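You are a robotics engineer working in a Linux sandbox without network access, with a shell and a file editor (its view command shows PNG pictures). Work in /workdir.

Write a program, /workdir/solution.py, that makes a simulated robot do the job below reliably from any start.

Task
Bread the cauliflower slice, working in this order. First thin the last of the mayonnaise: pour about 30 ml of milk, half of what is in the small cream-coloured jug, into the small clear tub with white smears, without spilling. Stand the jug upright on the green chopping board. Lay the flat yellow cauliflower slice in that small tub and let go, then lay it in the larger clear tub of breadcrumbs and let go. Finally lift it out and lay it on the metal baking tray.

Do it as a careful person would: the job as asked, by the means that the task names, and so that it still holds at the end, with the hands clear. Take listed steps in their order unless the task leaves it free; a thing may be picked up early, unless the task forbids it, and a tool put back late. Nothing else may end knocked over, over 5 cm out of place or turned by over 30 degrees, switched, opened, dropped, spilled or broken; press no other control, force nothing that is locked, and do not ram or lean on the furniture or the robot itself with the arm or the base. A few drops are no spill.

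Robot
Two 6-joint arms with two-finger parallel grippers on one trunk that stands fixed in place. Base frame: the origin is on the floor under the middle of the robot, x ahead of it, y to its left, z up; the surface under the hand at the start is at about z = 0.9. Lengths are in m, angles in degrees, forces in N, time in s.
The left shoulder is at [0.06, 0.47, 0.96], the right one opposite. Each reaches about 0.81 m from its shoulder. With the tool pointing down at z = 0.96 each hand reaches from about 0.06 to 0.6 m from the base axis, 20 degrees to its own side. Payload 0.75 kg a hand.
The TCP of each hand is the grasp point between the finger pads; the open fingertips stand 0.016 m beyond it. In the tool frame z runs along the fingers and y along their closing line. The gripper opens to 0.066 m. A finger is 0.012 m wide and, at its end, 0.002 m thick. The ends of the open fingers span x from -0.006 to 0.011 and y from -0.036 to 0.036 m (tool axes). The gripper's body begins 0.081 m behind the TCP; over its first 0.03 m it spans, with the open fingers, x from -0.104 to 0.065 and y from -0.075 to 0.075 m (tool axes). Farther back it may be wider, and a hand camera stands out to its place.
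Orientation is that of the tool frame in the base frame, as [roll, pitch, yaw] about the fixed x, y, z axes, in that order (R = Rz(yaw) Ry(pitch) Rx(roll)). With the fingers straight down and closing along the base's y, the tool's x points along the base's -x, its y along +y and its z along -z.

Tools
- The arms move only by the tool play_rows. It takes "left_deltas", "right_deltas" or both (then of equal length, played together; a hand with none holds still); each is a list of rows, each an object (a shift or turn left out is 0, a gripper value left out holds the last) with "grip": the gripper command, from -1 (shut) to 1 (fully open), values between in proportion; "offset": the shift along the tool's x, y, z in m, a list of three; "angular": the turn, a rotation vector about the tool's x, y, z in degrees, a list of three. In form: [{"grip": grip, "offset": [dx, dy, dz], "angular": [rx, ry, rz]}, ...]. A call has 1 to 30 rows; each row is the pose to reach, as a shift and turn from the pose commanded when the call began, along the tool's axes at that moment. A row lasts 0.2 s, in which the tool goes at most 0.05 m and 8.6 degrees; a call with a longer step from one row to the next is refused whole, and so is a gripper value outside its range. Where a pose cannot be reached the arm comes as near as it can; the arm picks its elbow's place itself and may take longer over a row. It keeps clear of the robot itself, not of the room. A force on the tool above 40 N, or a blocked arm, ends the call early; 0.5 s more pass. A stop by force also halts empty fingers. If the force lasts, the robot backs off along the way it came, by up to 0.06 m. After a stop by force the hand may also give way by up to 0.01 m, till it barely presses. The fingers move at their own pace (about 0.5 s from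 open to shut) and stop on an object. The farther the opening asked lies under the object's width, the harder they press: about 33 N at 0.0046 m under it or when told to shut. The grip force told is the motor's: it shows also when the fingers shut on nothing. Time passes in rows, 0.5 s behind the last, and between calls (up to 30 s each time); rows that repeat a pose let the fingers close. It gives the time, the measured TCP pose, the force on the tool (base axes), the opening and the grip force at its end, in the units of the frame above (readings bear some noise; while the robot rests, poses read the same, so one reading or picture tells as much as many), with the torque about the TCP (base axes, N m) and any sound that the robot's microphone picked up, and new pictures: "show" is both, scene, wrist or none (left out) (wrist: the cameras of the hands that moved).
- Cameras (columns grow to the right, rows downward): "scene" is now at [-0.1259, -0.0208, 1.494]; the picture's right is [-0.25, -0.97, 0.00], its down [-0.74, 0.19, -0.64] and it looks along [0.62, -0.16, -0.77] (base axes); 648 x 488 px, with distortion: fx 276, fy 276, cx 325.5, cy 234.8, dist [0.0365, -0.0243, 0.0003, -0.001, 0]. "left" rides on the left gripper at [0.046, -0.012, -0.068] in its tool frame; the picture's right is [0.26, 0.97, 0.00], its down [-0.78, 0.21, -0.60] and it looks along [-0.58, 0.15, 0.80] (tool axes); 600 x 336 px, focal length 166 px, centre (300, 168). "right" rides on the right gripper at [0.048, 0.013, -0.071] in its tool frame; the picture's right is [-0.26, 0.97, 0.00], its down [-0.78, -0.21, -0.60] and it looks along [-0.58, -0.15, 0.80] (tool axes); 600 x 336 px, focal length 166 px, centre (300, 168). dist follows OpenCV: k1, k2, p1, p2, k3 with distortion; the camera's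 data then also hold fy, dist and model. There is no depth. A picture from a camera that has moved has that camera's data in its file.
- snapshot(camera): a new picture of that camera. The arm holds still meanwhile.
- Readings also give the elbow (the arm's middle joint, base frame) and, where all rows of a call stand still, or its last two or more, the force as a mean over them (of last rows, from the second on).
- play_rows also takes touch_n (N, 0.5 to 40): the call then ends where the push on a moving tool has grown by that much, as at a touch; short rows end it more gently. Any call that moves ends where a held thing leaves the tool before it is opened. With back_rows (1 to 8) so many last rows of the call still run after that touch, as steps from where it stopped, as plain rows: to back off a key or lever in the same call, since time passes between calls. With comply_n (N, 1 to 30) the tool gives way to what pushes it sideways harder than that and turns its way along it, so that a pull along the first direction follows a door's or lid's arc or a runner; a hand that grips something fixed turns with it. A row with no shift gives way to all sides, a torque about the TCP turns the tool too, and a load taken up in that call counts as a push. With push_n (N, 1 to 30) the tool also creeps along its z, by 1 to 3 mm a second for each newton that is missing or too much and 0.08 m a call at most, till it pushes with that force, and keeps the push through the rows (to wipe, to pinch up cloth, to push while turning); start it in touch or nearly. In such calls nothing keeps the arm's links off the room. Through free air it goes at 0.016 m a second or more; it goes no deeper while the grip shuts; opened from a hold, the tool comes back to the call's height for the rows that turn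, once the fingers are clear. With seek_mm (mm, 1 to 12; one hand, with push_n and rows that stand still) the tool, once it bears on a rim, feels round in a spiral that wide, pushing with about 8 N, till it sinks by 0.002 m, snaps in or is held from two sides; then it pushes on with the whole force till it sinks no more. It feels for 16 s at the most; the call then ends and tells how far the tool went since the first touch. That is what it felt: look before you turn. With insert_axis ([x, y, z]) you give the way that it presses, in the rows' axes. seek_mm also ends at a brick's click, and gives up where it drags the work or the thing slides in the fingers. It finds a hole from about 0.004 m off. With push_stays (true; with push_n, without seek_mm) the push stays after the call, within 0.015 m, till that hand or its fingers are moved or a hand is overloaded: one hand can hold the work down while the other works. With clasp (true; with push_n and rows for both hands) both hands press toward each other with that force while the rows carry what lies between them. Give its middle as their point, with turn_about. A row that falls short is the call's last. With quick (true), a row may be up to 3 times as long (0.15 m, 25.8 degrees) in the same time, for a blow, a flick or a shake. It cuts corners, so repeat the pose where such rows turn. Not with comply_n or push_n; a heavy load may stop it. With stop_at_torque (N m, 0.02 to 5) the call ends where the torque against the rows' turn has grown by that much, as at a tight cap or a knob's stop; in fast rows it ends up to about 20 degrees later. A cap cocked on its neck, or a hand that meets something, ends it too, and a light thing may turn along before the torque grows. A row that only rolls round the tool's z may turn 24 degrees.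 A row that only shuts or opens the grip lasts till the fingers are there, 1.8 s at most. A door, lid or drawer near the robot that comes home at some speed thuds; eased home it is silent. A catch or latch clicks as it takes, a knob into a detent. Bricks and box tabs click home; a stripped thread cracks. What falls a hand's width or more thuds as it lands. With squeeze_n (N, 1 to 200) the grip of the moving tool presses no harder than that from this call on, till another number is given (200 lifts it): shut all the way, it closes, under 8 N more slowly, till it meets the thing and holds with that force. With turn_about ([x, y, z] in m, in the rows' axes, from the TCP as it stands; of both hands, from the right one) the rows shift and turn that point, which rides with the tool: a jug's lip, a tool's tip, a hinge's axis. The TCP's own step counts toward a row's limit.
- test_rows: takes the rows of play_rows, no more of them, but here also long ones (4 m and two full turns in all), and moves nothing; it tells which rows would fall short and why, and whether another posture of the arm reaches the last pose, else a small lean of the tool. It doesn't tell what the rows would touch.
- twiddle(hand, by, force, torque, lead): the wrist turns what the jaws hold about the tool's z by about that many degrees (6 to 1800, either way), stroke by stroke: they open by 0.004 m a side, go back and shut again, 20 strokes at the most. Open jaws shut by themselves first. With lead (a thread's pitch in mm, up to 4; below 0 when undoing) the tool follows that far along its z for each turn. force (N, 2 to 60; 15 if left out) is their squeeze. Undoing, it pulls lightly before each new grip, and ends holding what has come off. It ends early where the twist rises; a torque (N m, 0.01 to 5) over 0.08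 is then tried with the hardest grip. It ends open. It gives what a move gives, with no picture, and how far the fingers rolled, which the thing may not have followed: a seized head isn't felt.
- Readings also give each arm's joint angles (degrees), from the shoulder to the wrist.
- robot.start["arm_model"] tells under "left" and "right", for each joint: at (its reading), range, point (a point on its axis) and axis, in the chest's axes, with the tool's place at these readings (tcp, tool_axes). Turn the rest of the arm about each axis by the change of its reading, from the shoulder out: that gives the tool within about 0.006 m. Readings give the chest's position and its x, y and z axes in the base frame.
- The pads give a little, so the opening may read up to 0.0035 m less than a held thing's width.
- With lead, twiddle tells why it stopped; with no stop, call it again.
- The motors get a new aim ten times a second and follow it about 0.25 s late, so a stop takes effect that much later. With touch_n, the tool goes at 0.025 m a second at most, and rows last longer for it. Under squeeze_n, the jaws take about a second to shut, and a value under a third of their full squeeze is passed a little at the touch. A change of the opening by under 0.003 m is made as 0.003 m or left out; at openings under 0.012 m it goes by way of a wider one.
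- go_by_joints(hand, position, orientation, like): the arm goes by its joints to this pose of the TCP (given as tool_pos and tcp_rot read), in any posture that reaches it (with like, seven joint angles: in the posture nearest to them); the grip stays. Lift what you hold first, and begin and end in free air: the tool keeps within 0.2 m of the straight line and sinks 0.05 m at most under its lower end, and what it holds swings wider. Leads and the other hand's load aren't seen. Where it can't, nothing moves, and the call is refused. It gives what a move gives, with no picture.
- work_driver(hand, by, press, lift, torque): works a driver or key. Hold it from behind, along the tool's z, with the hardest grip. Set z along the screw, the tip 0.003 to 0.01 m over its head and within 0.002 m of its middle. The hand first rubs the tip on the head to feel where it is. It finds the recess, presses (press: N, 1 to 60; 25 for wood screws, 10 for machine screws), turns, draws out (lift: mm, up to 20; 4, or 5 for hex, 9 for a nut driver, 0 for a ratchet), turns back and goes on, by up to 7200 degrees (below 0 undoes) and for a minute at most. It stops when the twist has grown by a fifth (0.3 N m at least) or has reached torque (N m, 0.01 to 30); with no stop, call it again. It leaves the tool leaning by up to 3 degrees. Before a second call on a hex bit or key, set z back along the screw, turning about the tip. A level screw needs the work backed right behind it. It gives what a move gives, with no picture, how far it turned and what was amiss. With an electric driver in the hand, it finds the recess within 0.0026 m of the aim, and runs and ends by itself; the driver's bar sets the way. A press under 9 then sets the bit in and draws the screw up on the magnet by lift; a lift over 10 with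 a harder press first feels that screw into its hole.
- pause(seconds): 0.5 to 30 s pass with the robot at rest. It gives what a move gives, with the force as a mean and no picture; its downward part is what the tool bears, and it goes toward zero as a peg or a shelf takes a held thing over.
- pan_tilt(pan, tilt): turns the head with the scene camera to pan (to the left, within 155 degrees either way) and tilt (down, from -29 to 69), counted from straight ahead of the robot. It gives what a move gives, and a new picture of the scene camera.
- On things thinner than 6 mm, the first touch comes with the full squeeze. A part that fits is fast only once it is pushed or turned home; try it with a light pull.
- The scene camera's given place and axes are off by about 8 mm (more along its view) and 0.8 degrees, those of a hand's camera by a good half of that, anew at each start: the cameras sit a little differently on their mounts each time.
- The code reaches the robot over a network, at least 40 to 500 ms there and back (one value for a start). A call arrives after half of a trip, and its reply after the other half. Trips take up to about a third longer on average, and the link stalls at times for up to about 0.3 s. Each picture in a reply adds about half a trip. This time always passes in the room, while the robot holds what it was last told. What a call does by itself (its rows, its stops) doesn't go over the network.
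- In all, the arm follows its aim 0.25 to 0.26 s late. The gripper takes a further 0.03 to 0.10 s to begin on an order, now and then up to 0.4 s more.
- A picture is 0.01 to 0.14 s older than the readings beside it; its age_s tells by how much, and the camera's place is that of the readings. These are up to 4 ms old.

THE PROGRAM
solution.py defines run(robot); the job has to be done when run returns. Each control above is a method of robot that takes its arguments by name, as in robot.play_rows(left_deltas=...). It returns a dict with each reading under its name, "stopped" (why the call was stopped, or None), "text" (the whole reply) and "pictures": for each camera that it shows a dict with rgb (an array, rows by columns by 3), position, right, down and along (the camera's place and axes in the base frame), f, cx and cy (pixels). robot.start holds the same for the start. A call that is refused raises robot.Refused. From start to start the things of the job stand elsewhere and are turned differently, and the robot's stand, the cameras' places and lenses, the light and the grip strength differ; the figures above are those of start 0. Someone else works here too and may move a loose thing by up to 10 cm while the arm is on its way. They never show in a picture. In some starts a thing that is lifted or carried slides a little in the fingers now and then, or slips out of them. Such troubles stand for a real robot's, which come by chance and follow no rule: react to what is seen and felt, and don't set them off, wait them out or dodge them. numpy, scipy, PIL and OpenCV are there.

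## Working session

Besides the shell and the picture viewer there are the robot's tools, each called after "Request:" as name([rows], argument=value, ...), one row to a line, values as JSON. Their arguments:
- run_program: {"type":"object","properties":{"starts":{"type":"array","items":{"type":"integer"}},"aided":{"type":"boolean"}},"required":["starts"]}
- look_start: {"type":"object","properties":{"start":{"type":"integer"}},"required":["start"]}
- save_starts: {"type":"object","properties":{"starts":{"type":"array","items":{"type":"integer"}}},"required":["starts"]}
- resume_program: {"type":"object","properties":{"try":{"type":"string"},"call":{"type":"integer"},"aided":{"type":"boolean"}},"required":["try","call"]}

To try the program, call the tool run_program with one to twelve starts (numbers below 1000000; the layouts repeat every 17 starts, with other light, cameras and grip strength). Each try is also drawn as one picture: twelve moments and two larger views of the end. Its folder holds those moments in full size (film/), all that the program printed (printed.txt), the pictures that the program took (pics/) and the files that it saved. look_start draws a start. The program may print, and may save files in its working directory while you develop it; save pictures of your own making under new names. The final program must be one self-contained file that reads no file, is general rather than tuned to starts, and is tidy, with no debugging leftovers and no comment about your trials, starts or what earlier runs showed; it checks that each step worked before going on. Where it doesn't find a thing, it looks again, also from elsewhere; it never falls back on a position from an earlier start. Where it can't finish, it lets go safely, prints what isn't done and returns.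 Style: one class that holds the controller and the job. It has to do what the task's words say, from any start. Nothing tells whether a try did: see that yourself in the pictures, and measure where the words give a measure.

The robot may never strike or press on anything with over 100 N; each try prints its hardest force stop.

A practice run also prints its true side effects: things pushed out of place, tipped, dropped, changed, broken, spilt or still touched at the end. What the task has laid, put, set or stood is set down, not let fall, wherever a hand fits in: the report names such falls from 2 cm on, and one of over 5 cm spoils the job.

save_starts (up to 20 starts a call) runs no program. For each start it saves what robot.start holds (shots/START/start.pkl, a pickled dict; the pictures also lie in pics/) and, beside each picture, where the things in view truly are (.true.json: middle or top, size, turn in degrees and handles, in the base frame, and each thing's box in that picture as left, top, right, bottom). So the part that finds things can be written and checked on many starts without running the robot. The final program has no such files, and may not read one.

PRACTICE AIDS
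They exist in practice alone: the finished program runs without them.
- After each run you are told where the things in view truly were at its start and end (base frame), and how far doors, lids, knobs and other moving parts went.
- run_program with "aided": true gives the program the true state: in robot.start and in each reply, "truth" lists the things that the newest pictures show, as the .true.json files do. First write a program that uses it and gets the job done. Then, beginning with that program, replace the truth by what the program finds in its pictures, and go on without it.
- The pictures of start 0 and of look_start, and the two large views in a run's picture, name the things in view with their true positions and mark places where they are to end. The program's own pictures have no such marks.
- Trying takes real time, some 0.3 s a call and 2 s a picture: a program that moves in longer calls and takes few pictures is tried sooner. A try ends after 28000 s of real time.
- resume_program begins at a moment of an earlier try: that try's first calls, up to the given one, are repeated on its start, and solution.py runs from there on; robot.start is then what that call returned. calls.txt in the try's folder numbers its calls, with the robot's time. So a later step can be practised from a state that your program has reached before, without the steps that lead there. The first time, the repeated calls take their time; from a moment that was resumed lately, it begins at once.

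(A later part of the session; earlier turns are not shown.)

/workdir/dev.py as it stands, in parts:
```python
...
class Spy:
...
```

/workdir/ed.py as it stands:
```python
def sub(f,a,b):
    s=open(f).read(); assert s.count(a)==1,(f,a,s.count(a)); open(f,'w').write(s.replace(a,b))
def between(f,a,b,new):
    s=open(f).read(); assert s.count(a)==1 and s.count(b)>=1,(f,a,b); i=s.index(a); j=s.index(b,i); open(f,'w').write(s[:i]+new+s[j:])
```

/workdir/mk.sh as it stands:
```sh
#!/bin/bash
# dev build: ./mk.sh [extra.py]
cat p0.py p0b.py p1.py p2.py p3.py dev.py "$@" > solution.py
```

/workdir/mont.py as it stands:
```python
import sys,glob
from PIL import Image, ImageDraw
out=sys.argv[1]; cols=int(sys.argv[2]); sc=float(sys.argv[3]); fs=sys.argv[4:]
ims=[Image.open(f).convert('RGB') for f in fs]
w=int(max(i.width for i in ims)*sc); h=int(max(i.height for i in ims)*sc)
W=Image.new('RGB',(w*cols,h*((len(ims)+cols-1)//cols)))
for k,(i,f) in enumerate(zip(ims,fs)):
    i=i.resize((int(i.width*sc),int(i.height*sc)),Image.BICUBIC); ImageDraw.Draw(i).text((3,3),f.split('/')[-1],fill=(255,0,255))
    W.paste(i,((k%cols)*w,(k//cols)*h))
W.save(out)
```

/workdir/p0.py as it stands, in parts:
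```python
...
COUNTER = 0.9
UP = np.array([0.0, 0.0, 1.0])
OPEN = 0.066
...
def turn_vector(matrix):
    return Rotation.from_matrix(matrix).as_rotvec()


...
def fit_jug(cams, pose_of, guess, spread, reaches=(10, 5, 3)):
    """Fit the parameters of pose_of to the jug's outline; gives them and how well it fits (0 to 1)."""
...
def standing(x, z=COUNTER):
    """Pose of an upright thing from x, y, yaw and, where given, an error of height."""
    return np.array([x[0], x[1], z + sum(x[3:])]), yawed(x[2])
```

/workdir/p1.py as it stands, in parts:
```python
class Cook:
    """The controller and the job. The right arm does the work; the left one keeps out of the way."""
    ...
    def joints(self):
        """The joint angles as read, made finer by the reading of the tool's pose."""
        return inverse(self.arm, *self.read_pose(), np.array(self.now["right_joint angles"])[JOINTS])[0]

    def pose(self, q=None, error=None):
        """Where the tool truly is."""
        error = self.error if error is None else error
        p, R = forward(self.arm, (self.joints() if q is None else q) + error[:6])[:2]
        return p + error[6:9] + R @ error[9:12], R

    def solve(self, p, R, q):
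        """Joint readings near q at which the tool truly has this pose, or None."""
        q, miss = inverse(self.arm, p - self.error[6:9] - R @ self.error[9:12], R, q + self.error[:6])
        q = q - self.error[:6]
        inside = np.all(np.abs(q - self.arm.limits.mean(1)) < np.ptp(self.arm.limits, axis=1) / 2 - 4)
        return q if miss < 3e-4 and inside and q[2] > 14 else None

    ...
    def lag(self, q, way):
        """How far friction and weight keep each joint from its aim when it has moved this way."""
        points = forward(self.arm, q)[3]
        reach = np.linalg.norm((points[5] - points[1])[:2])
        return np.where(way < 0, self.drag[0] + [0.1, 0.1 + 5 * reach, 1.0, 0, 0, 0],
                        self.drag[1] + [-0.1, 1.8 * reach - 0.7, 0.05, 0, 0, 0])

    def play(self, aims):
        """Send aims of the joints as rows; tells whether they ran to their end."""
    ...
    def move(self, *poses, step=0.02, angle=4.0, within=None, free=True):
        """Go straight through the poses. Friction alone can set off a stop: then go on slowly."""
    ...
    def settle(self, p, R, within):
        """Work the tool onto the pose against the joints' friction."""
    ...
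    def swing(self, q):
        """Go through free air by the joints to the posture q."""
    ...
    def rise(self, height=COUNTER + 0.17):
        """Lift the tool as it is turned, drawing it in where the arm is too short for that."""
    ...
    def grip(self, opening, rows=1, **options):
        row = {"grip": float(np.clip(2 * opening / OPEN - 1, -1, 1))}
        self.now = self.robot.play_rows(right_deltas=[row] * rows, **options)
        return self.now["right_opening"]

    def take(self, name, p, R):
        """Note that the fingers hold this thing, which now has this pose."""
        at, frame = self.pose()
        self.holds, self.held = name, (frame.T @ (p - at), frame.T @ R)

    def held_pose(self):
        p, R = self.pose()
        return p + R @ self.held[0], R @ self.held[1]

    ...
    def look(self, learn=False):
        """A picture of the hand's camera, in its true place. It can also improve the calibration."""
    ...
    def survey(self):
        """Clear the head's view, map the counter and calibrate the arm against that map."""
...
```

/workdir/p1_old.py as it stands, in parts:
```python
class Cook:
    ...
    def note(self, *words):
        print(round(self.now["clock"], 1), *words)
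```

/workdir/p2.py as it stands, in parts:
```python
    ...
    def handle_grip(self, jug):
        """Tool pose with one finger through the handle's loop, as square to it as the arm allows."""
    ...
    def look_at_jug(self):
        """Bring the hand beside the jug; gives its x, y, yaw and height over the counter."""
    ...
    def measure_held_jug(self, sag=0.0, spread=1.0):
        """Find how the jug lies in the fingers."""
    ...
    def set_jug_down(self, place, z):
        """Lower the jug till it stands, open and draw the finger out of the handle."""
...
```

Request:
run_program(starts=[59,44,39,41,43,45,46,48,50,51,52,53], aided=true)

```text
start 59: the program ran to its end; ended at 334 s after 192 calls; force stops 0; side effects: none; picture: runs/021_start59/film.png
truly, at the start (base frame, m): milk jug middle [0.568, -0.09, 0.95], turned 0.0 degrees; mayonnaise tub middle [0.496, -0.221, 0.92], turned -180.0 degrees; chopping board top [0.438, 0.248, 0.907], turned -155.0 degrees; narrow cauliflower slice middle [0.33, -0.052, 0.908], turned -93.0 degrees; mayo tub top [0.496, -0.221, 0.904], turned -180.0 degrees; crumb tub top [0.402, -0.524, 0.904], turned -94.0 degrees; tray top [0.72, -0.3, 0.904], turned -90.0 degrees; crumb tub middle [0.402, -0.524, 0.926], turned -94.0 degrees; chopping board middle [0.438, 0.248, 0.903], turned -155.0 degrees
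truly, at the end (base frame, m): milk jug middle [0.386, 0.166, 0.957], turned -17.0 degrees; mayonnaise tub middle [0.496, -0.222, 0.92], turned 180.0 degrees; chopping board top [0.438, 0.248, 0.907], turned -155.0 degrees; narrow cauliflower slice middle [0.682, -0.406, 0.912], turned -176.0 degrees; mayo tub top [0.496, -0.222, 0.904], turned 180.0 degrees; crumb tub top [0.4, -0.526, 0.904], turned -94.0 degrees; tray top [0.72, -0.3, 0.904], turned -90.0 degrees; crumb tub middle [0.4, -0.526, 0.926], turned -94.0 degrees; kitchen scale tare button middle [0.584, 0.805, 0.919], slid to -0.0 (shut 0.0, open 0.002)
truly, parts that move: kitchen scale tare button slides from 0 (shut) to 2 (open) mm: -0 at the start, -0 to -0 on the way, -0 at the end; top right drawer unit drawer slides from 0 (shut) to 475 (open) mm: 0 at the start, 0 to 0 on the way, 0 at the end; right base cupboard door turns from 0 (shut) to 108 (open) degrees: 0 at the start, 0 to 0 on the way, 0 at the end; second right drawer unit drawer slides from 0 (shut) to 475 (open) mm: 0 at the start, 0 to 0 on the way, 0 at the end; third right drawer unit drawer slides from 0 (shut) to 475 (open) mm: 0 at the start, 0 to 0 on the way, 0 at the end
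111.0 first drop 71.7 fill 53 last 81.7
202.0 MISHAP the slice is not in the fingers

start 44: the program ran to its end; ended at 322 s after 167 calls; force stops 0; side effects: none; picture: runs/021_start44/film.png
truly, at the start (base frame, m): milk jug middle [0.518, -0.09, 0.95], turned 0.0 degrees; mayonnaise tub middle [0.313, -0.229, 0.92], turned 95.0 degrees; chopping board top [0.466, 0.17, 0.907], turned 6.0 degrees; narrow cauliflower slice middle [0.344, -0.036, 0.908], turned 127.0 degrees; mayo tub top [0.313, -0.229, 0.904], turned 95.0 degrees; crumb tub top [0.329, -0.487, 0.904], turned 114.0 degrees; tray top [0.67, -0.3, 0.904], turned -90.0 degrees; crumb tub middle [0.329, -0.487, 0.926], turned 114.0 degrees; chopping board middle [0.466, 0.17, 0.903], turned 6.0 degrees; top right drawer unit drawer middle [0.459, -0.45, 0.781], slid to 0.0 (shut 0.0, open 0.475); baking tray middle [0.67, -0.3, 0.909], turned -90.0 degrees
truly, at the end (base frame, m): milk jug middle [0.426, 0.155, 0.957], turned -19.0 degrees; mayonnaise tub middle [0.312, -0.228, 0.92], turned 95.0 degrees; chopping board top [0.466, 0.17, 0.907], turned 6.0 degrees; narrow cauliflower slice middle [0.632, -0.402, 0.912], turned 6.0 degrees; mayo tub top [0.312, -0.228, 0.904], turned 95.0 degrees; crumb tub top [0.331, -0.484, 0.904], turned 114.0 degrees; tray top [0.67, -0.3, 0.904], turned -90.0 degrees; crumb tub middle [0.331, -0.484, 0.926], turned 114.0 degrees; top right drawer unit drawer middle [0.459, -0.45, 0.781], slid to 0.0 (shut 0.0, open 0.475)
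truly, parts that move: top right drawer unit drawer slides from 0 (shut) to 475 (open) mm: 0 at the start, 0 to 0 on the way, 0 at the end; second right drawer unit drawer slides from 0 (shut) to 475 (open) mm: 0 at the start, 0 to 0 on the way, 0 at the end; right base cupboard door turns from 0 (shut) to 108 (open) degrees: 0 at the start, 0 to 0 on the way, 0 at the end
116.1 first drop 70.6 fill 57 last 80.3

start 39: the program ran to its end; ended at 326 s after 168 calls; force stops 0; side effects: none; picture: runs/021_start39/film.png
truly, at the start (base frame, m): milk jug middle [0.568, -0.14, 0.95], turned 0.0 degrees; mayonnaise tub middle [0.419, -0.281, 0.92], turned 177.0 degrees; chopping board top [0.403, 0.205, 0.907], turned 82.0 degrees; narrow cauliflower slice middle [0.338, -0.113, 0.908], turned -108.0 degrees; mayo tub top [0.419, -0.281, 0.904], turned 177.0 degrees; crumb tub top [0.383, -0.527, 0.904], turned -1.0 degrees; tray top [0.72, -0.35, 0.904], turned -90.0 degrees; crumb tub middle [0.383, -0.527, 0.926], turned -1.0 degrees; chopping board middle [0.403, 0.205, 0.903], turned 82.0 degrees
truly, at the end (base frame, m): milk jug middle [0.444, 0.121, 0.957], turned -22.0 degrees; mayonnaise tub middle [0.419, -0.282, 0.92], turned 177.0 degrees; chopping board top [0.403, 0.205, 0.907], turned 82.0 degrees; narrow cauliflower slice middle [0.681, -0.454, 0.912], turned -177.0 degrees; mayo tub top [0.419, -0.282, 0.904], turned 177.0 degrees; crumb tub top [0.383, -0.529, 0.904], turned -1.0 degrees; tray top [0.72, -0.35, 0.904], turned -90.0 degrees; crumb tub middle [0.383, -0.529, 0.926], turned -1.0 degrees; kitchen scale tare button middle [0.584, 0.755, 0.919], slid to -0.0 (shut 0.0, open 0.002)
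truly, parts that move: kitchen scale tare button slides from 0 (shut) to 2 (open) mm: -0 at the start, -0 to -0 on the way, -0 at the end; top right drawer unit drawer slides from 0 (shut) to 475 (open) mm: 0 at the start, 0 to 0 on the way, 0 at the end; right base cupboard door turns from 0 (shut) to 108 (open) degrees: 0 at the start, 0 to 0 on the way, 0 at the end; second right drawer unit drawer slides from 0 (shut) to 475 (open) mm: 0 at the start, 0 to 0 on the way, 0 at the end; third right drawer unit drawer slides from 0 (shut) to 475 (open) mm: 0 at the start, 0 to 0 on the way, 0 at the end
120.5 first drop 71.6 fill 53 last 81.5

start 41: the program ran to its end; ended at 339 s after 173 calls; force stops 0; side effects: none; picture: runs/021_start41/film.png
truly, at the start (base frame, m): milk jug middle [0.568, -0.14, 0.95], turned 0.0 degrees; mayonnaise tub middle [0.376, -0.294, 0.92], turned 179.0 degrees; chopping board top [0.441, 0.23, 0.907], turned 162.0 degrees; narrow cauliflower slice middle [0.36, -0.097, 0.908], turned 66.0 degrees; mayo tub top [0.376, -0.294, 0.904], turned 179.0 degrees; crumb tub top [0.381, -0.521, 0.904], turned 9.0 degrees; tray top [0.72, -0.35, 0.904], turned -90.0 degrees; crumb tub middle [0.381, -0.521, 0.926], turned 9.0 degrees; chopping board middle [0.441, 0.23, 0.903], turned 162.0 degrees; top right drawer unit drawer middle [0.509, -0.5, 0.781], slid to 0.0 (shut 0.0, open 0.475)
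truly, at the end (base frame, m): milk jug middle [0.351, 0.196, 0.957], turned -14.0 degrees; mayonnaise tub middle [0.374, -0.292, 0.92], turned 179.0 degrees; chopping board top [0.441, 0.23, 0.907], turned 162.0 degrees; narrow cauliflower slice middle [0.687, -0.456, 0.912], turned -5.0 degrees; mayo tub top [0.374, -0.292, 0.904], turned 179.0 degrees; crumb tub top [0.384, -0.518, 0.904], turned 9.0 degrees; tray top [0.72, -0.35, 0.904], turned -90.0 degrees; crumb tub middle [0.384, -0.518, 0.926], turned 9.0 degrees; kitchen scale tare button middle [0.584, 0.755, 0.919], slid to -0.0 (shut 0.0, open 0.002)
truly, parts that move: top right drawer unit drawer slides from 0 (shut) to 475 (open) mm: 0 at the start, 0 to 0 on the way, 0 at the end; kitchen scale tare button slides from 0 (shut) to 2 (open) mm: -0 at the start, -0 to -0 on the way, -0 at the end; second right drawer unit drawer slides from 0 (shut) to 475 (open) mm: 0 at the start, 0 to 0 on the way, 0 at the end; right base cupboard door turns from 0 (shut) to 108 (open) degrees: 0 at the start, 0 to 0 on the way, 0 at the end; third right drawer unit drawer slides from 0 (shut) to 475 (open) mm: 0 at the start, 0 to 0 on the way, 0 at the end
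123.3 first drop 70.3 fill 58 last 80.0

start 43: the program ran to its end; ended at 327 s after 163 calls; force stops 0; side effects: none; picture: runs/021_start43/film.png
truly, at the start (base frame, m): milk jug middle [0.518, -0.14, 0.95], turned 0.0 degrees; mayonnaise tub middle [0.424, -0.279, 0.92], turned 173.0 degrees; chopping board top [0.488, 0.159, 0.907], turned 2.0 degrees; narrow cauliflower slice middle [0.283, -0.084, 0.908], turned -25.0 degrees; mayo tub top [0.424, -0.279, 0.904], turned 173.0 degrees; crumb tub top [0.332, -0.525, 0.904], turned 173.0 degrees; tray top [0.67, -0.35, 0.904], turned -90.0 degrees; crumb tub middle [0.332, -0.525, 0.926], turned 173.0 degrees; top right drawer unit drawer middle [0.459, -0.5, 0.781], slid to 0.0 (shut 0.0, open 0.475); baking tray middle [0.67, -0.35, 0.909], turned -90.0 degrees; chopping board middle [0.488, 0.159, 0.903], turned 2.0 degrees
truly, at the end (base frame, m): milk jug middle [0.434, 0.11, 0.957], turned -22.0 degrees; mayonnaise tub middle [0.42, -0.278, 0.92], turned 173.0 degrees; chopping board top [0.488, 0.159, 0.907], turned 2.0 degrees; narrow cauliflower slice middle [0.626, -0.452, 0.912], turned 0.0 degrees; mayo tub top [0.42, -0.278, 0.904], turned 173.0 degrees; crumb tub top [0.331, -0.527, 0.904], turned 173.0 degrees; tray top [0.67, -0.35, 0.904], turned -90.0 degrees; crumb tub middle [0.331, -0.527, 0.926], turned 173.0 degrees; kitchen scale tare button middle [0.534, 0.755, 0.919], slid to -0.0 (shut 0.0, open 0.002); top right drawer unit drawer middle [0.459, -0.5, 0.781], slid to 0.0 (shut 0.0, open 0.475)
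truly, parts that move: top right drawer unit drawer slides from 0 (shut) to 475 (open) mm: 0 at the start, 0 to 0 on the way, 0 at the end; kitchen scale tare button slides from 0 (shut) to 2 (open) mm: -0 at the start, -0 to -0 on the way, -0 at the end; right base cupboard door turns from 0 (shut) to 108 (open) degrees: 0 at the start, 0 to 0 on the way, 0 at the end; second right drawer unit drawer slides from 0 (shut) to 475 (open) mm: 0 at the start, 0 to 0 on the way, 0 at the end
120.9 first drop 69.0 fill 63 last 78.4

start 45: the program ran to its end; ended at 320 s after 170 calls; force stops 0; side effects: none; picture: runs/021_start45/film.png
truly, at the start (base frame, m): milk jug middle [0.518, -0.04, 0.95], turned 0.0 degrees; mayonnaise tub middle [0.42, -0.17, 0.92], turned -90.0 degrees; chopping board top [0.378, 0.273, 0.907], turned 10.0 degrees; narrow cauliflower slice middle [0.375, -0.038, 0.908], turned -171.0 degrees; mayo tub top [0.42, -0.17, 0.904], turned -90.0 degrees; crumb tub top [0.333, -0.421, 0.904], turned -2.0 degrees; tray top [0.67, -0.25, 0.904], turned -90.0 degrees; crumb tub middle [0.333, -0.421, 0.926], turned -2.0 degrees; chopping board middle [0.378, 0.273, 0.903], turned 10.0 degrees; top right drawer unit drawer middle [0.459, -0.4, 0.781], slid to 0.0 (shut 0.0, open 0.475)
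truly, at the end (base frame, m): milk jug middle [0.308, 0.19, 0.957], turned -11.0 degrees; mayonnaise tub middle [0.42, -0.17, 0.92], turned -90.0 degrees; chopping board top [0.378, 0.273, 0.907], turned 10.0 degrees; narrow cauliflower slice middle [0.632, -0.35, 0.912], turned -170.0 degrees; mayo tub top [0.42, -0.17, 0.904], turned -90.0 degrees; crumb tub top [0.335, -0.422, 0.904], turned -1.0 degrees; tray top [0.67, -0.25, 0.904], turned -90.0 degrees; crumb tub middle [0.335, -0.422, 0.926], turned -1.0 degrees; chopping board middle [0.378, 0.273, 0.903], turned 10.0 degrees
truly, parts that move: top right drawer unit drawer slides from 0 (shut) to 475 (open) mm: 0 at the start, 0 to 0 on the way, 0 at the end; kitchen scale tare button slides from 0 (shut) to 2 (open) mm: -0 at the start, -0 to -0 on the way, -0 at the end; right base cupboard door turns from 0 (shut) to 108 (open) degrees: 0 at the start, 0 to 0 on the way, 0 at the end; second right drawer unit drawer slides from 0 (shut) to 475 (open) mm: 0 at the start, 0 to 0 on the way, 0 at the end
113.8 first drop 70.6 fill 57 last 80.2

start 46: the program ran to its end; ended at 373 s after 178 calls; force stops 0; side effects: none; picture: runs/021_start46/film.png
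truly, at the start (base frame, m): milk jug middle [0.518, -0.14, 0.95], turned 0.0 degrees; mayonnaise tub middle [0.419, -0.282, 0.92], turned -179.0 degrees; chopping board top [0.358, 0.176, 0.907], turned 154.0 degrees; narrow cauliflower slice middle [0.338, -0.126, 0.908], turned -91.0 degrees; mayo tub top [0.419, -0.282, 0.904], turned -179.0 degrees; crumb tub top [0.322, -0.57, 0.904], turned 92.0 degrees; tray top [0.67, -0.35, 0.904], turned -90.0 degrees; crumb tub middle [0.322, -0.57, 0.926], turned 92.0 degrees; chopping board middle [0.358, 0.176, 0.903], turned 154.0 degrees; kitchen scale tare button middle [0.534, 0.755, 0.919], slid to -0.0 (shut 0.0, open 0.002)
truly, at the end (base frame, m): milk jug middle [0.436, 0.14, 0.957], turned -27.0 degrees; mayonnaise tub middle [0.418, -0.283, 0.92], turned -179.0 degrees; chopping board top [0.358, 0.176, 0.907], turned 154.0 degrees; narrow cauliflower slice middle [0.629, -0.45, 0.912], turned -180.0 degrees; mayo tub top [0.418, -0.283, 0.904], turned -179.0 degrees; crumb tub top [0.322, -0.571, 0.904], turned 92.0 degrees; tray top [0.67, -0.35, 0.904], turned -90.0 degrees; crumb tub middle [0.322, -0.571, 0.926], turned 92.0 degrees; kitchen scale tare button middle [0.534, 0.755, 0.919], slid to -0.0 (shut 0.0, open 0.002); top right drawer unit drawer middle [0.459, -0.5, 0.781], slid to 0.0 (shut 0.0, open 0.475)
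truly, parts that move: kitchen scale tare button slides from 0 (shut) to 2 (open) mm: -0 at the start, -0 to -0 on the way, -0 at the end; top right drawer unit drawer slides from 0 (shut) to 475 (open) mm: 0 at the start, 0 to 0 on the way, 0 at the end; right base cupboard door turns from 0 (shut) to 108 (open) degrees: 0 at the start, 0 to 0 on the way, 0 at the end; second right drawer unit drawer slides from 0 (shut) to 475 (open) mm: 0 at the start, 0 to 0 on the way, 0 at the end
120.9 first drop 69.1 fill 63 last 78.5
225.7 MISHAP the slice is not in the fingers

start 48: the program ran to its end; ended at 342 s after 195 calls; force stops 0; side effects: none; picture: runs/021_start48/film.png
truly, at the start (base frame, m): milk jug middle [0.518, -0.04, 0.95], turned 0.0 degrees; mayonnaise tub middle [0.42, -0.17, 0.92], turned -90.0 degrees; chopping board top [0.464, 0.231, 0.907], turned 8.0 degrees; narrow cauliflower slice middle [0.311, -0.012, 0.908], turned -153.0 degrees; mayo tub top [0.42, -0.17, 0.904], turned -90.0 degrees; crumb tub top [0.35, -0.386, 0.904], turned -74.0 degrees; tray top [0.67, -0.25, 0.904], turned -90.0 degrees; crumb tub middle [0.35, -0.386, 0.926], turned -74.0 degrees; chopping board middle [0.464, 0.231, 0.903], turned 8.0 degrees; baking tray middle [0.67, -0.25, 0.909], turned -90.0 degrees; top right drawer unit drawer middle [0.459, -0.4, 0.781], slid to 0.0 (shut 0.0, open 0.475)
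truly, at the end (base frame, m): milk jug middle [0.418, 0.178, 0.957], turned -19.0 degrees; mayonnaise tub middle [0.419, -0.173, 0.92], turned -89.0 degrees; narrow cauliflower slice middle [0.645, -0.351, 0.912], turned -172.0 degrees; mayo tub top [0.419, -0.173, 0.904], turned -89.0 degrees; crumb tub top [0.353, -0.383, 0.904], turned -74.0 degrees; tray top [0.67, -0.25, 0.904], turned -90.0 degrees; crumb tub middle [0.353, -0.383, 0.926], turned -74.0 degrees
truly, parts that move: top right drawer unit drawer slides from 0 (shut) to 475 (open) mm: 0 at the start, 0 to 0 on the way, 0 at the end; kitchen scale tare button slides from 0 (shut) to 2 (open) mm: -0 at the start, -0 to -0 on the way, -0 at the end; right base cupboard door turns from 0 (shut) to 108 (open) degrees: 0 at the start, 0 to 0 on the way, 0 at the end; second right drawer unit drawer slides from 0 (shut) to 475 (open) mm: 0 at the start, 0 to 0 on the way, 0 at the end
106.7 first drop 70.4 fill 58 last 80.0
189.7 STOP stopped in row 7 (right hand): the held thing left the tool; the commanded pose is now the measured one [0.2, -0.1, 1.5] 0.0405 [60. 35. 59.  4. 85. 35.]
190.5 MISHAP the slice is not in the fingers
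216.2 MISHAP the slice is not in the fingers

start 50: the program ran to its end; ended at 98 s after 60 calls; force stops 0; side effects: milk jug tipped; spilled 56 ml or g; something was spilt; picture: runs/021_start50/film.png
truly, at the start (base frame, m): milk jug middle [0.518, -0.09, 0.95], turned 0.0 degrees; mayonnaise tub middle [0.376, -0.236, 0.92], turned -10.0 degrees; chopping board top [0.403, 0.25, 0.907], turned 99.0 degrees; narrow cauliflower slice middle [0.388, -0.055, 0.908], turned -74.0 degrees; mayo tub top [0.376, -0.236, 0.904], turned -10.0 degrees; crumb tub top [0.354, -0.568, 0.904], turned -91.0 degrees; tray top [0.67, -0.3, 0.904], turned -90.0 degrees; chopping board middle [0.403, 0.25, 0.903], turned 99.0 degrees; crumb tub middle [0.354, -0.568, 0.926], turned -91.0 degrees; baking tray middle [0.67, -0.3, 0.909], turned -90.0 degrees; top right drawer unit drawer middle [0.459, -0.45, 0.781], slid to 0.0 (shut 0.0, open 0.475)
truly, at the end (base frame, m): milk jug middle [0.57, -0.053, 0.929], turned -1.0 degrees; mayonnaise tub middle [0.376, -0.236, 0.92], turned -10.0 degrees; chopping board top [0.403, 0.25, 0.907], turned 99.0 degrees; narrow cauliflower slice middle [0.388, -0.055, 0.908], turned -74.0 degrees; mayo tub top [0.376, -0.236, 0.904], turned -10.0 degrees; crumb tub top [0.354, -0.568, 0.904], turned -91.0 degrees; tray top [0.674, -0.305, 0.904], turned -91.0 degrees; crumb tub middle [0.354, -0.568, 0.926], turned -91.0 degrees; top right drawer unit drawer middle [0.459, -0.45, 0.781], slid to 0.0 (shut 0.0, open 0.475)
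truly, parts that move: top right drawer unit drawer slides from 0 (shut) to 475 (open) mm: 0 at the start, 0 to 0 on the way, 0 at the end
63.7 MISHAP it is unclear how the jug lies in the fingers
66.9 MISHAP it is unclear how the jug lies in the fingers
66.9 MISHAP it is unclear how the jug lies in the fingers
66.9 MISHAP it is unclear how the jug lies in the fingers
66.9 MISHAP it is unclear how the jug lies in the fingers
Not done, as it is unclear how the jug lies in the fingers: pour the milk into the small tub; stand the jug on the board; lay the slice in the small tub; lay the slice in the breadcrumbs; lay the slice on the tray

start 51: the program ran to its end; ended at 299 s after 169 calls; force stops 0; side effects: none; picture: runs/021_start51/film.png
truly, at the start (base frame, m): milk jug middle [0.518, -0.04, 0.95], turned 0.0 degrees; mayonnaise tub middle [0.42, -0.17, 0.92], turned -90.0 degrees; chopping board top [0.388, 0.211, 0.907], turned 16.0 degrees; narrow cauliflower slice middle [0.3, -0.01, 0.908], turned 67.0 degrees; mayo tub top [0.42, -0.17, 0.904], turned -90.0 degrees; crumb tub top [0.336, -0.48, 0.904], turned -87.0 degrees; tray top [0.67, -0.25, 0.904], turned -90.0 degrees; crumb tub middle [0.336, -0.48, 0.926], turned -87.0 degrees; chopping board middle [0.388, 0.211, 0.903], turned 16.0 degrees; top right drawer unit drawer middle [0.459, -0.4, 0.781], slid to 0.0 (shut 0.0, open 0.475)
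truly, at the end (base frame, m): milk jug middle [0.336, 0.189, 0.957], turned -13.0 degrees; mayonnaise tub middle [0.419, -0.17, 0.92], turned -90.0 degrees; chopping board top [0.388, 0.211, 0.907], turned 16.0 degrees; narrow cauliflower slice middle [0.633, -0.351, 0.912], turned 8.0 degrees; mayo tub top [0.419, -0.17, 0.904], turned -90.0 degrees; crumb tub top [0.337, -0.481, 0.904], turned -87.0 degrees; tray top [0.67, -0.25, 0.904], turned -90.0 degrees; crumb tub middle [0.337, -0.481, 0.926], turned -87.0 degrees
truly, parts that move: top right drawer unit drawer slides from 0 (shut) to 475 (open) mm: 0 at the start, 0 to 0 on the way, 0 at the end; kitchen scale tare button slides from 0 (shut) to 2 (open) mm: -0 at the start, -0 to -0 on the way, -0 at the end; right base cupboard door turns from 0 (shut) to 108 (open) degrees: 0 at the start, 0 to 0 on the way, 0 at the end; second right drawer unit drawer slides from 0 (shut) to 475 (open) mm: 0 at the start, 0 to 0 on the way, 0 at the end
110.2 first drop 70.3 fill 58 last 79.9

start 52: the program ran to its end; ended at 309 s after 174 calls; force stops 0; side effects: none; picture: runs/021_start52/film.png
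truly, at the start (base frame, m): milk jug middle [0.518, -0.09, 0.95], turned 0.0 degrees; mayonnaise tub middle [0.388, -0.246, 0.92], turned -84.0 degrees; chopping board top [0.404, 0.243, 0.907], turned -79.0 degrees; narrow cauliflower slice middle [0.386, -0.063, 0.908], turned -120.0 degrees; mayo tub top [0.388, -0.246, 0.904], turned -84.0 degrees; crumb tub top [0.362, -0.522, 0.904], turned -123.0 degrees; tray top [0.67, -0.3, 0.904], turned -90.0 degrees; crumb tub middle [0.362, -0.522, 0.926], turned -123.0 degrees; chopping board middle [0.404, 0.243, 0.903], turned -79.0 degrees; baking tray middle [0.67, -0.3, 0.909], turned -90.0 degrees; top right drawer unit drawer middle [0.459, -0.45, 0.781], slid to 0.0 (shut 0.0, open 0.475)
truly, at the end (base frame, m): milk jug middle [0.41, 0.164, 0.957], turned -19.0 degrees; mayonnaise tub middle [0.39, -0.249, 0.92], turned -84.0 degrees; chopping board top [0.404, 0.243, 0.907], turned -79.0 degrees; narrow cauliflower slice middle [0.625, -0.4, 0.912], turned -174.0 degrees; mayo tub top [0.39, -0.249, 0.904], turned -84.0 degrees; crumb tub top [0.363, -0.52, 0.904], turned -123.0 degrees; tray top [0.67, -0.3, 0.904], turned -90.0 degrees; crumb tub middle [0.363, -0.52, 0.926], turned -123.0 degrees; kitchen scale tare button middle [0.534, 0.805, 0.919], slid to -0.0 (shut 0.0, open 0.002); top right drawer unit drawer middle [0.459, -0.45, 0.781], slid to 0.0 (shut 0.0, open 0.475)
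truly, parts that move: top right drawer unit drawer slides from 0 (shut) to 475 (open) mm: 0 at the start, 0 to 0 on the way, 0 at the end; kitchen scale tare button slides from 0 (shut) to 2 (open) mm: -0 at the start, -0 to -0 on the way, -0 at the end; right base cupboard door turns from 0 (shut) to 108 (open) degrees: 0 at the start, 0 to 0 on the way, 0 at the end; second right drawer unit drawer slides from 0 (shut) to 475 (open) mm: 0 at the start, 0 to 0 on the way, 0 at the end
113.3 first drop 71.7 fill 53 last 81.7

start 53: the program ran to its end; ended at 307 s after 162 calls; force stops 0; side effects: none; picture: runs/021_start53/film.png
truly, at the start (base frame, m): milk jug middle [0.518, -0.14, 0.95], turned 0.0 degrees; mayonnaise tub middle [0.42, -0.27, 0.92], turned -90.0 degrees; chopping board top [0.42, 0.222, 0.907], turned -140.0 degrees; narrow cauliflower slice middle [0.354, -0.041, 0.908], turned -116.0 degrees; mayo tub top [0.42, -0.27, 0.904], turned -90.0 degrees; crumb tub top [0.323, -0.532, 0.904], turned 1.0 degrees; tray top [0.67, -0.35, 0.904], turned -90.0 degrees; crumb tub middle [0.323, -0.532, 0.926], turned 1.0 degrees; chopping board middle [0.42, 0.222, 0.903], turned -140.0 degrees
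truly, at the end (base frame, m): milk jug middle [0.382, 0.174, 0.957], turned -15.0 degrees; mayonnaise tub middle [0.419, -0.271, 0.92], turned -89.0 degrees; chopping board top [0.42, 0.222, 0.907], turned -140.0 degrees; narrow cauliflower slice middle [0.632, -0.452, 0.912], turned -178.0 degrees; mayo tub top [0.419, -0.271, 0.904], turned -89.0 degrees; crumb tub top [0.324, -0.532, 0.904], turned 1.0 degrees; tray top [0.67, -0.35, 0.904], turned -90.0 degrees; crumb tub middle [0.324, -0.532, 0.926], turned 1.0 degrees; kitchen scale tare button middle [0.534, 0.755, 0.919], slid to -0.0 (shut 0.0, open 0.002); top right drawer unit drawer middle [0.459, -0.5, 0.781], slid to 0.0 (shut 0.0, open 0.475)
truly, parts that move: kitchen scale tare button slides from 0 (shut) to 2 (open) mm: -0 at the start, -0 to -0 on the way, -0 at the end; top right drawer unit drawer slides from 0 (shut) to 475 (open) mm: 0 at the start, 0 to 0 on the way, 0 at the end; right base cupboard door turns from 0 (shut) to 108 (open) degrees: 0 at the start, 0 to 0 on the way, 0 at the end; second right drawer unit drawer slides from 0 (shut) to 475 (open) mm: 0 at the start, 0 to 0 on the way, 0 at the end
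110.4 first drop 69.0 fill 63 last 78.3
```

```bash
cd /workdir; awk '/==== STEP 1/{p=1} p{print}' runs/021_start50/log.txt | cut -c1-190 | head -48; ls runs/021_start50/pics | grep png | tr '\n' ' '
```

```text
19.4 ==== STEP 1
   calls 9
27.0 see jug [  0.501  -0.091 184.12 ] 0.88
36.0 calib 4 43 4 [ 0.9 -0.1  0.4 -2.7 -0.7 -2. ] [ 0.3  0.5 -0.1  0.2  0.6  0.1 -1.9  0.1  3.4] [ 3.8 -1.5 -4.5] 0.46
36.0 calib 4 49 4 [ 0.9 -0.1  0.4 -2.7 -0.7 -1.9] [ 0.3  0.4 -0.1  0.3  0.5  0.1 -2.   0.1  3.4] [ 3.8 -1.2 -4.4] 0.45
36.0 see jug [ 0.499 -0.091 -0.33 ] 0.84
46.9 jug [ 0.4986 -0.0904  0.3988  0.0011] 0.74
48.6 jug [ 0.4989 -0.0905  1.7776  0.0006] 0.7
52.1 settled 2 [-0.  -1.1 -0.2]
58.9 settled 5 [ 0.4 -1.7 -5.4]
      TRUE milk jug [0.521, -0.09, 0.95] 1.0 1 [0.9, 1.001]
60.5 grip 0.0165
      TRUE milk jug [0.523, -0.09, 0.959] -3.0 14 [0.894, 1.024]
      TRUE milk jug [0.554, -0.079, 0.978] -25.0 66 [0.899, 1.058]
      TRUE milk jug [0.547, -0.076, 0.982] -30.0 60 [0.899, 1.064]
63.7 held [ 0.9 -1.9  1. ] [  2.9 -11.8  -7.2] 0.48
63.7 held [-1.6 -1.9  0.7] [  4.7 -12.4  -8.6] 0.51
63.7 held [-11.4  30.4  -9.5] [-6.5 -9.5 11.4] 0.49
63.7 MISHAP it is unclear how the jug lies in the fingers
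      TRUE milk jug [0.548, -0.077, 1.017] -29.0 61 [0.934, 1.1]
66.9 held [1.2 3.  2.3] [-6.1 -8.3 -7.6] 0.45
66.9 held [ 2.5 -8.8  1.2] [ -9.4 -10.8 -18.9] 0.46
66.9 held [-13.6  -8.2  15. ] [ -6.7 -19.8 -19.5] 0.54
66.9 MISHAP it is unclear how the jug lies in the fingers
66.9 held [ 2.6 -0.2  1.7] [ -9.1 -14.9 -11.7] 0.49
66.9 held [ 2.9 -9.6  1.1] [ -8.4 -17.1 -20.2] 0.49
66.9 held [ 0.9 -9.2  4.1] [ -8.4 -18.6 -19.2] 0.48
66.9 MISHAP it is unclear how the jug lies in the fingers
      TRUE milk jug [0.547, -0.077, 1.023] -29.0 61 [0.94, 1.105]
66.9 held [ 2.8 -0.3  3.6] [  4.3 -14.   -6.1] 0.48
66.9 held [ 4.8 10.8  6.5] [-12.2 -16.4  -3.1] 0.5
66.9 held [4.1 7.6 5.6] [-10.6 -15.8  -5.9] 0.49
66.9 MISHAP it is unclear how the jug lies in the fingers
66.9 held [4.4 0.5 5. ] [ -8.4 -15.7 -11. ] 0.48
66.9 held [-1.5 13.1 10.6] [-10.1 -16.5  -1.3] 0.52
66.9 held [ 2.3 -9.3  7.5] [ -8.7 -18.6 -20. ] 0.48
66.9 MISHAP it is unclear how the jug lies in the fingers
      TRUE milk jug [0.542, -0.077, 0.975] -30.0 59 [0.891, 1.059]
      TRUE milk jug [0.543, -0.076, 0.961] -25.0 60 [0.877, 1.046]
      TRUE milk jug [0.543, -0.076, 0.961] -25.0 59 [0.877, 1.046]
      TRUE milk jug [0.526, -0.102, 0.961] 18.0 33 [0.885, 1.037]
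      TRUE milk jug [0.529, -0.1, 0.962] 18.0 50 [0.879, 1.045]
      TRUE baking tray [0.674, -0.303, 0.909] -91.0 0 [0.9, 0.918]
82.5 settled 5 [-1.2  3.7  3.9]
85.0 jug down [ 0.8  6.1 26.2] [  21.   42.   63. -103.  -59.   75.]
      TRUE milk jug [0.523, -0.104, 0.961] 17.0 52 [0.877, 1.044]
      TRUE milk jug [0.57, -0.053, 0.929] -1.0 96 [0.867, 0.991]
000_left.png 000_right.png 000_scene.png 003_scene.png 005_right.png 008_right.png 011_right.png 014_scene.png 019_right.png 020_scene.png 024_right.png 026_right.png 043_right.png 044_scene.png 046_right.png 047_scene.png 048_right.png 049_scene.png 050_right.png 051_scene.png 052_right.png 053_scene.png 
```

View /workdir/runs/021_start50/film.png

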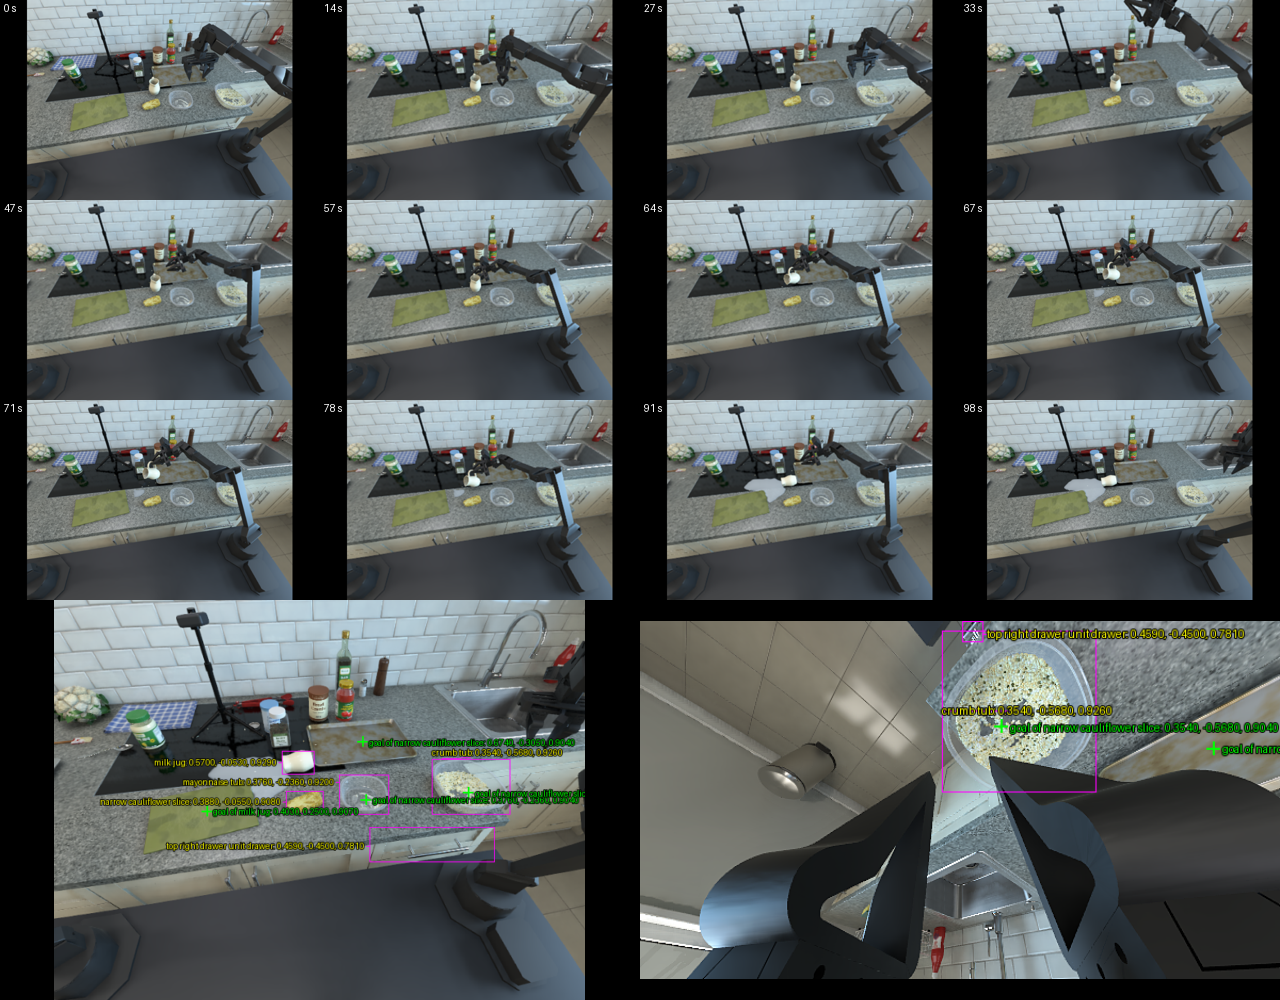

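```bash
cd /workdir; for d in runs/019_* runs/021_*; do echo -n "${d#runs/} "; awk '/==== STEP 2/{exit} /settled/{a=b; b=$0; sub(/.*settled /,"",b)} / grip /{printf "%s | %s | grip %s ", a,b,$3; g=1} /TRUE milk/{if(g==1){t=t" "$(NF-2)}} /held/{if(g==1){sub(/.*held /,""); printf "tilts%s held %s", t,$0; g=2}}' $d/log.txt; echo; done; sed -n '24,42p' runs/021_start50/calls.txt | tr '\n' ';'
```

```text
019_start40 4 [-0.2 -1.2 -0.4] | 5 [ 0.7 -1.6  1.1] | grip 0.0103 tilts 9 held [-0.4 -2.3  2.9] [-7.3 -4.  -6.3] 0.85
019_start42 1 [ 1.1 -0.3 -0.7] | 2 [-0.1 -0.8 -0.6] | grip 0.0104 tilts 7 7 55 held [-0.5 -1.9  4.3] [-4.4 -4.1 -3.6] 0.69
019_start44 
019_start47 0 [-1.  -0.6 -0.5] | 0 [-0. -0.  0.] | grip 0.0112 tilts 14 held [ 0.5 -1.9  1.8] [-11.8  -6.   -3.3] 0.82
019_start49 0 [ 0.  -0.3  0.4] | 0 [ 0.2 -1.   0.1] | grip 0.0107 tilts 6 held [-0.   1.3  3.7] [-3.9 -3.  -2.2] 0.82
019_start54 0 [ 1.1 -0.4  0.6] | 0 [-0.9  0.2  0.7] | grip 0.0118 tilts 6 held [-1.3 -1.7  2.7] [-2.4 -4.8 -2.1] 0.85
021_start39 0 [-0.1 -1.  -0.4] | 0 [-0.2 -0.9 -0.4] | grip 0.0111 tilts 12 13 held [-0.1 -3.4  1.6] [-10.4  -6.1  -3.6] 0.82
021_start41 0 [-0.5 -1.1 -0.8] | 5 [-0.6 -1.4 -0.3] | grip 0.0101 tilts 6 7 held [-2.  -3.5  4.9] [-3.4 -4.  -5.1] 0.85
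021_start43 0 [ 0.3 -0.9 -0.7] | 5 [-0.  -1.2 -2.1] | grip 0.0106 tilts 8 9 held [2.4 0.  0.8] [-5.9 -1.1 -4.3] 0.79
021_start44 2 [ 0.3 -1.  -0.9] | 0 [ 0.2 -0.5 -1.3] | grip 0.0133 tilts 12 14 held [-1.   0.8  2.6] [-6.7 -9.6 -3.3] 0.85
021_start45 1 [ 1.  -0.4 -0.5] | 0 [ 0.  -0.6 -1. ] | grip 0.0109 tilts 7 9 held [-0.9 -0.6  2.3] [-3.2 -5.  -3.2] 0.86
021_start46 0 [-0.8 -0.7 -0.1] | 0 [ 0.6 -1.1 -0.6] | grip 0.0117 tilts 10 11 held [0.  1.  2.5] [-4.4 -5.7 -3.8] 0.82
021_start48 1 [ 0.7  0.4 -0.9] | 1 [ 0.5 -0.4 -0.6] | grip 0.0134 tilts 14 15 held [-0.4  2.7  1.2] [ -8.8 -10.   -4.3] 0.76
021_start50 2 [-0.  -1.1 -0.2] | 5 [ 0.4 -1.7 -5.4] | grip 0.0165 tilts 14 66 60 held [ 0.9 -1.9  1. ] [  2.9 -11.8  -7.2] 0.48
021_start51 3 [-0.  -0.6 -0.1] | 1 [ 0.7 -0.3 -0.4] | grip 0.0108 tilts 7 8 held [ 0.3 -1.9  2.3] [-3.9 -3.5 -4.3] 0.79
021_start52 0 [ 0.6 -1.  -0.4] | 4 [ 0.2 -0.2 -1.2] | grip 0.011 tilts 8 12 held [ 0.5 -2.8  0.9] [-8.3 -4.2 -3.4] 0.84
021_start53 0 [-0.6 -0.7 -1. ] | 1 [ 0.3 -1.1 -0.4] | grip 0.0107 tilts 9 10 held [ 0.9 -1.4  1. ] [-7.1 -3.4 -4.1] 0.76
021_start59 0 [ 0.3 -0.8 -0.3] | 5 [ 1.8 -2.8  1.4] | grip 0.0109 tilts 6 7 held [ 1.  -4.3  0.6] [-5.2 -3.1 -7.8] 0.84
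24 52.1 s play_rows;25 54.2 s play_rows;26 55.0 s play_rows;27 55.7 s play_rows;28 56.5 s play_rows;29 57.3 s play_rows;30 58.1 s play_rows;31 58.9 s play_rows;32 60.5 s play_rows;33 62.1 s play_rows;34 63.7 s play_rows;35 63.8 s snapshot;36 63.9 s snapshot;37 66.9 s play_rows;38 67.0 s snapshot;39 67.1 s snapshot;40 68.9 s snapshot;41 69.0 s snapshot;42 70.8 s snapshot;
```

```bash
cd /workdir; python mont.py v/a.png 2 1.3 runs/021_start50/pics/026_right.png runs/021_start50/pics/043_right.png runs/021_start52/pics/026_right.png $(ls runs/021_start52/pics/*_right.png | sed -n 8p); ls runs/021_start50/film
```

```text
00_0s.png
01_14s.png
02_27s.png
03_33s.png
04_47s.png
05_57s.png
06_64s.png
07_67s.png
08_71s.png
09_78s.png
10_91s.png
11_98s.png
```

View /workdir/v/a.png

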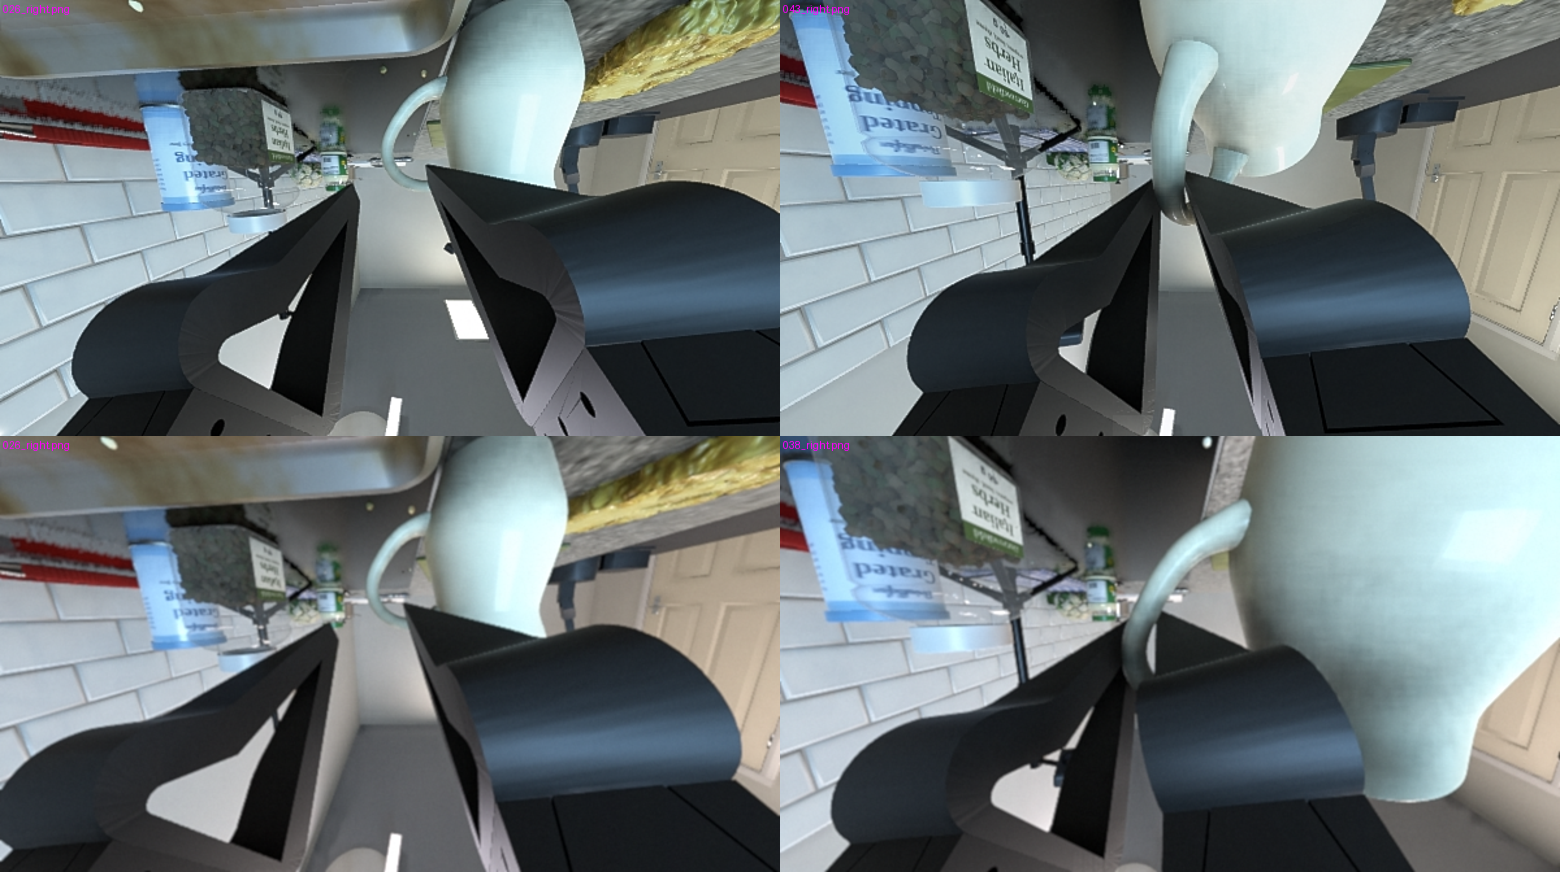

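```bash
cd /workdir; python - <<'EOF'
from ed import *
between('p1.py','    def settle(','    def swing(','''    def settle(self, p, R, within):
        """Work shoulder and elbow onto the pose. A joint that turns back is brought up to it gently."""
        for _ in range(10):
            q = self.joints()
            goal = self.solve(p, R, q)
            if goal is None:
                break
            miss = (goal - q) * [0, 1, 1, 0, 0, 0]
            self.note("  it", (goal - q).round(2), (q - self.aim).round(2), self.way[:3], np.round((self.pose()[0] - p) * 1000, 1))
            if np.linalg.norm(self.pose(q + miss)[0] - self.pose(q)[0]) < within:
                break
            way = np.sign(miss) * (np.abs(miss) > 0.5 * np.abs(miss).max())
            aim = np.where(way == self.way, self.aim + miss, goal - self.lag(goal, way) - 0.4 * way)
            aim = np.where(way == 0, self.aim, aim)
            self.way = np.where(way == 0, self.way, way)
            self.play([aim])
        self.note("settled", _, np.round((self.pose()[0] - p) * 1000, 1))

''')
EOF
cat > x9.py <<'EOF'

def run(robot):
    c=Cook(Spy(robot)); c.survey(); c.grip(OPEN); jug=c.look_at_jug(); c.grip(0.032)
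    for dz in (0,0.002,0.004,-0.002):
        for back, spread in ((0.11, [0.008, 0.008, 5, 0.003]), (0.075, [0.005, 0.005, 2, 0.003])):
            p, R = c.handle_grip(jug)
            c.move((p - back * R[:, 2] + 0.6 * (back - 0.075) * UP, R), step=0.012)
            jug, fit = fit_jug([c.look()], standing, jug, np.array(spread))
            c.note("jug", jug.round(4), round(fit, 2))
        p, R = c.handle_grip(jug)
        c.note('DZ',dz)
        c.move((p - 0.04 * R[:, 2], R), step=0.008, within=0.0015)
        c.move((p, R), step=0.006, within=0.0012)
        if dz: c.move((p+dz*UP, R), step=0.006, within=0.001)
        e=(c.pose()[0]-p)*1000
        c.grip(0, rows=4, squeeze_n=200); o=c.now["right_opening"]
        c.note("grip", o)
        c.take("jug", *standing(jug))
        if o>0.0145:
            c.note("RES",dz,e.round(1),o,'no lift'); c.holds=None; c.grip(0.032,rows=3); c.move((p-0.075*R[:,2],R),step=.006); continue
        c.move((p + 0.025 * UP, R), step=0.008)
        c.rise(p[2] + 0.07)
        c.now=robot.pause(seconds=1.5); o2=c.now["right_opening"]
        c.measure_held_jug(sag=4)
        t=[t for t in c.robot.pause(seconds=.5)['truth'] if t['name']=='milk jug']
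        Rj=c.held_pose()[1]
        c.note("RES",dz,e.round(1),o,o2,np.degrees(turn_vector(standing(jug)[1].T@Rj)).round(1),t and t[0]['tilt'])
        c.set_jug_down(jug[:3],COUNTER)
EOF
./mk.sh x9.py
```

```text
(no output)
```

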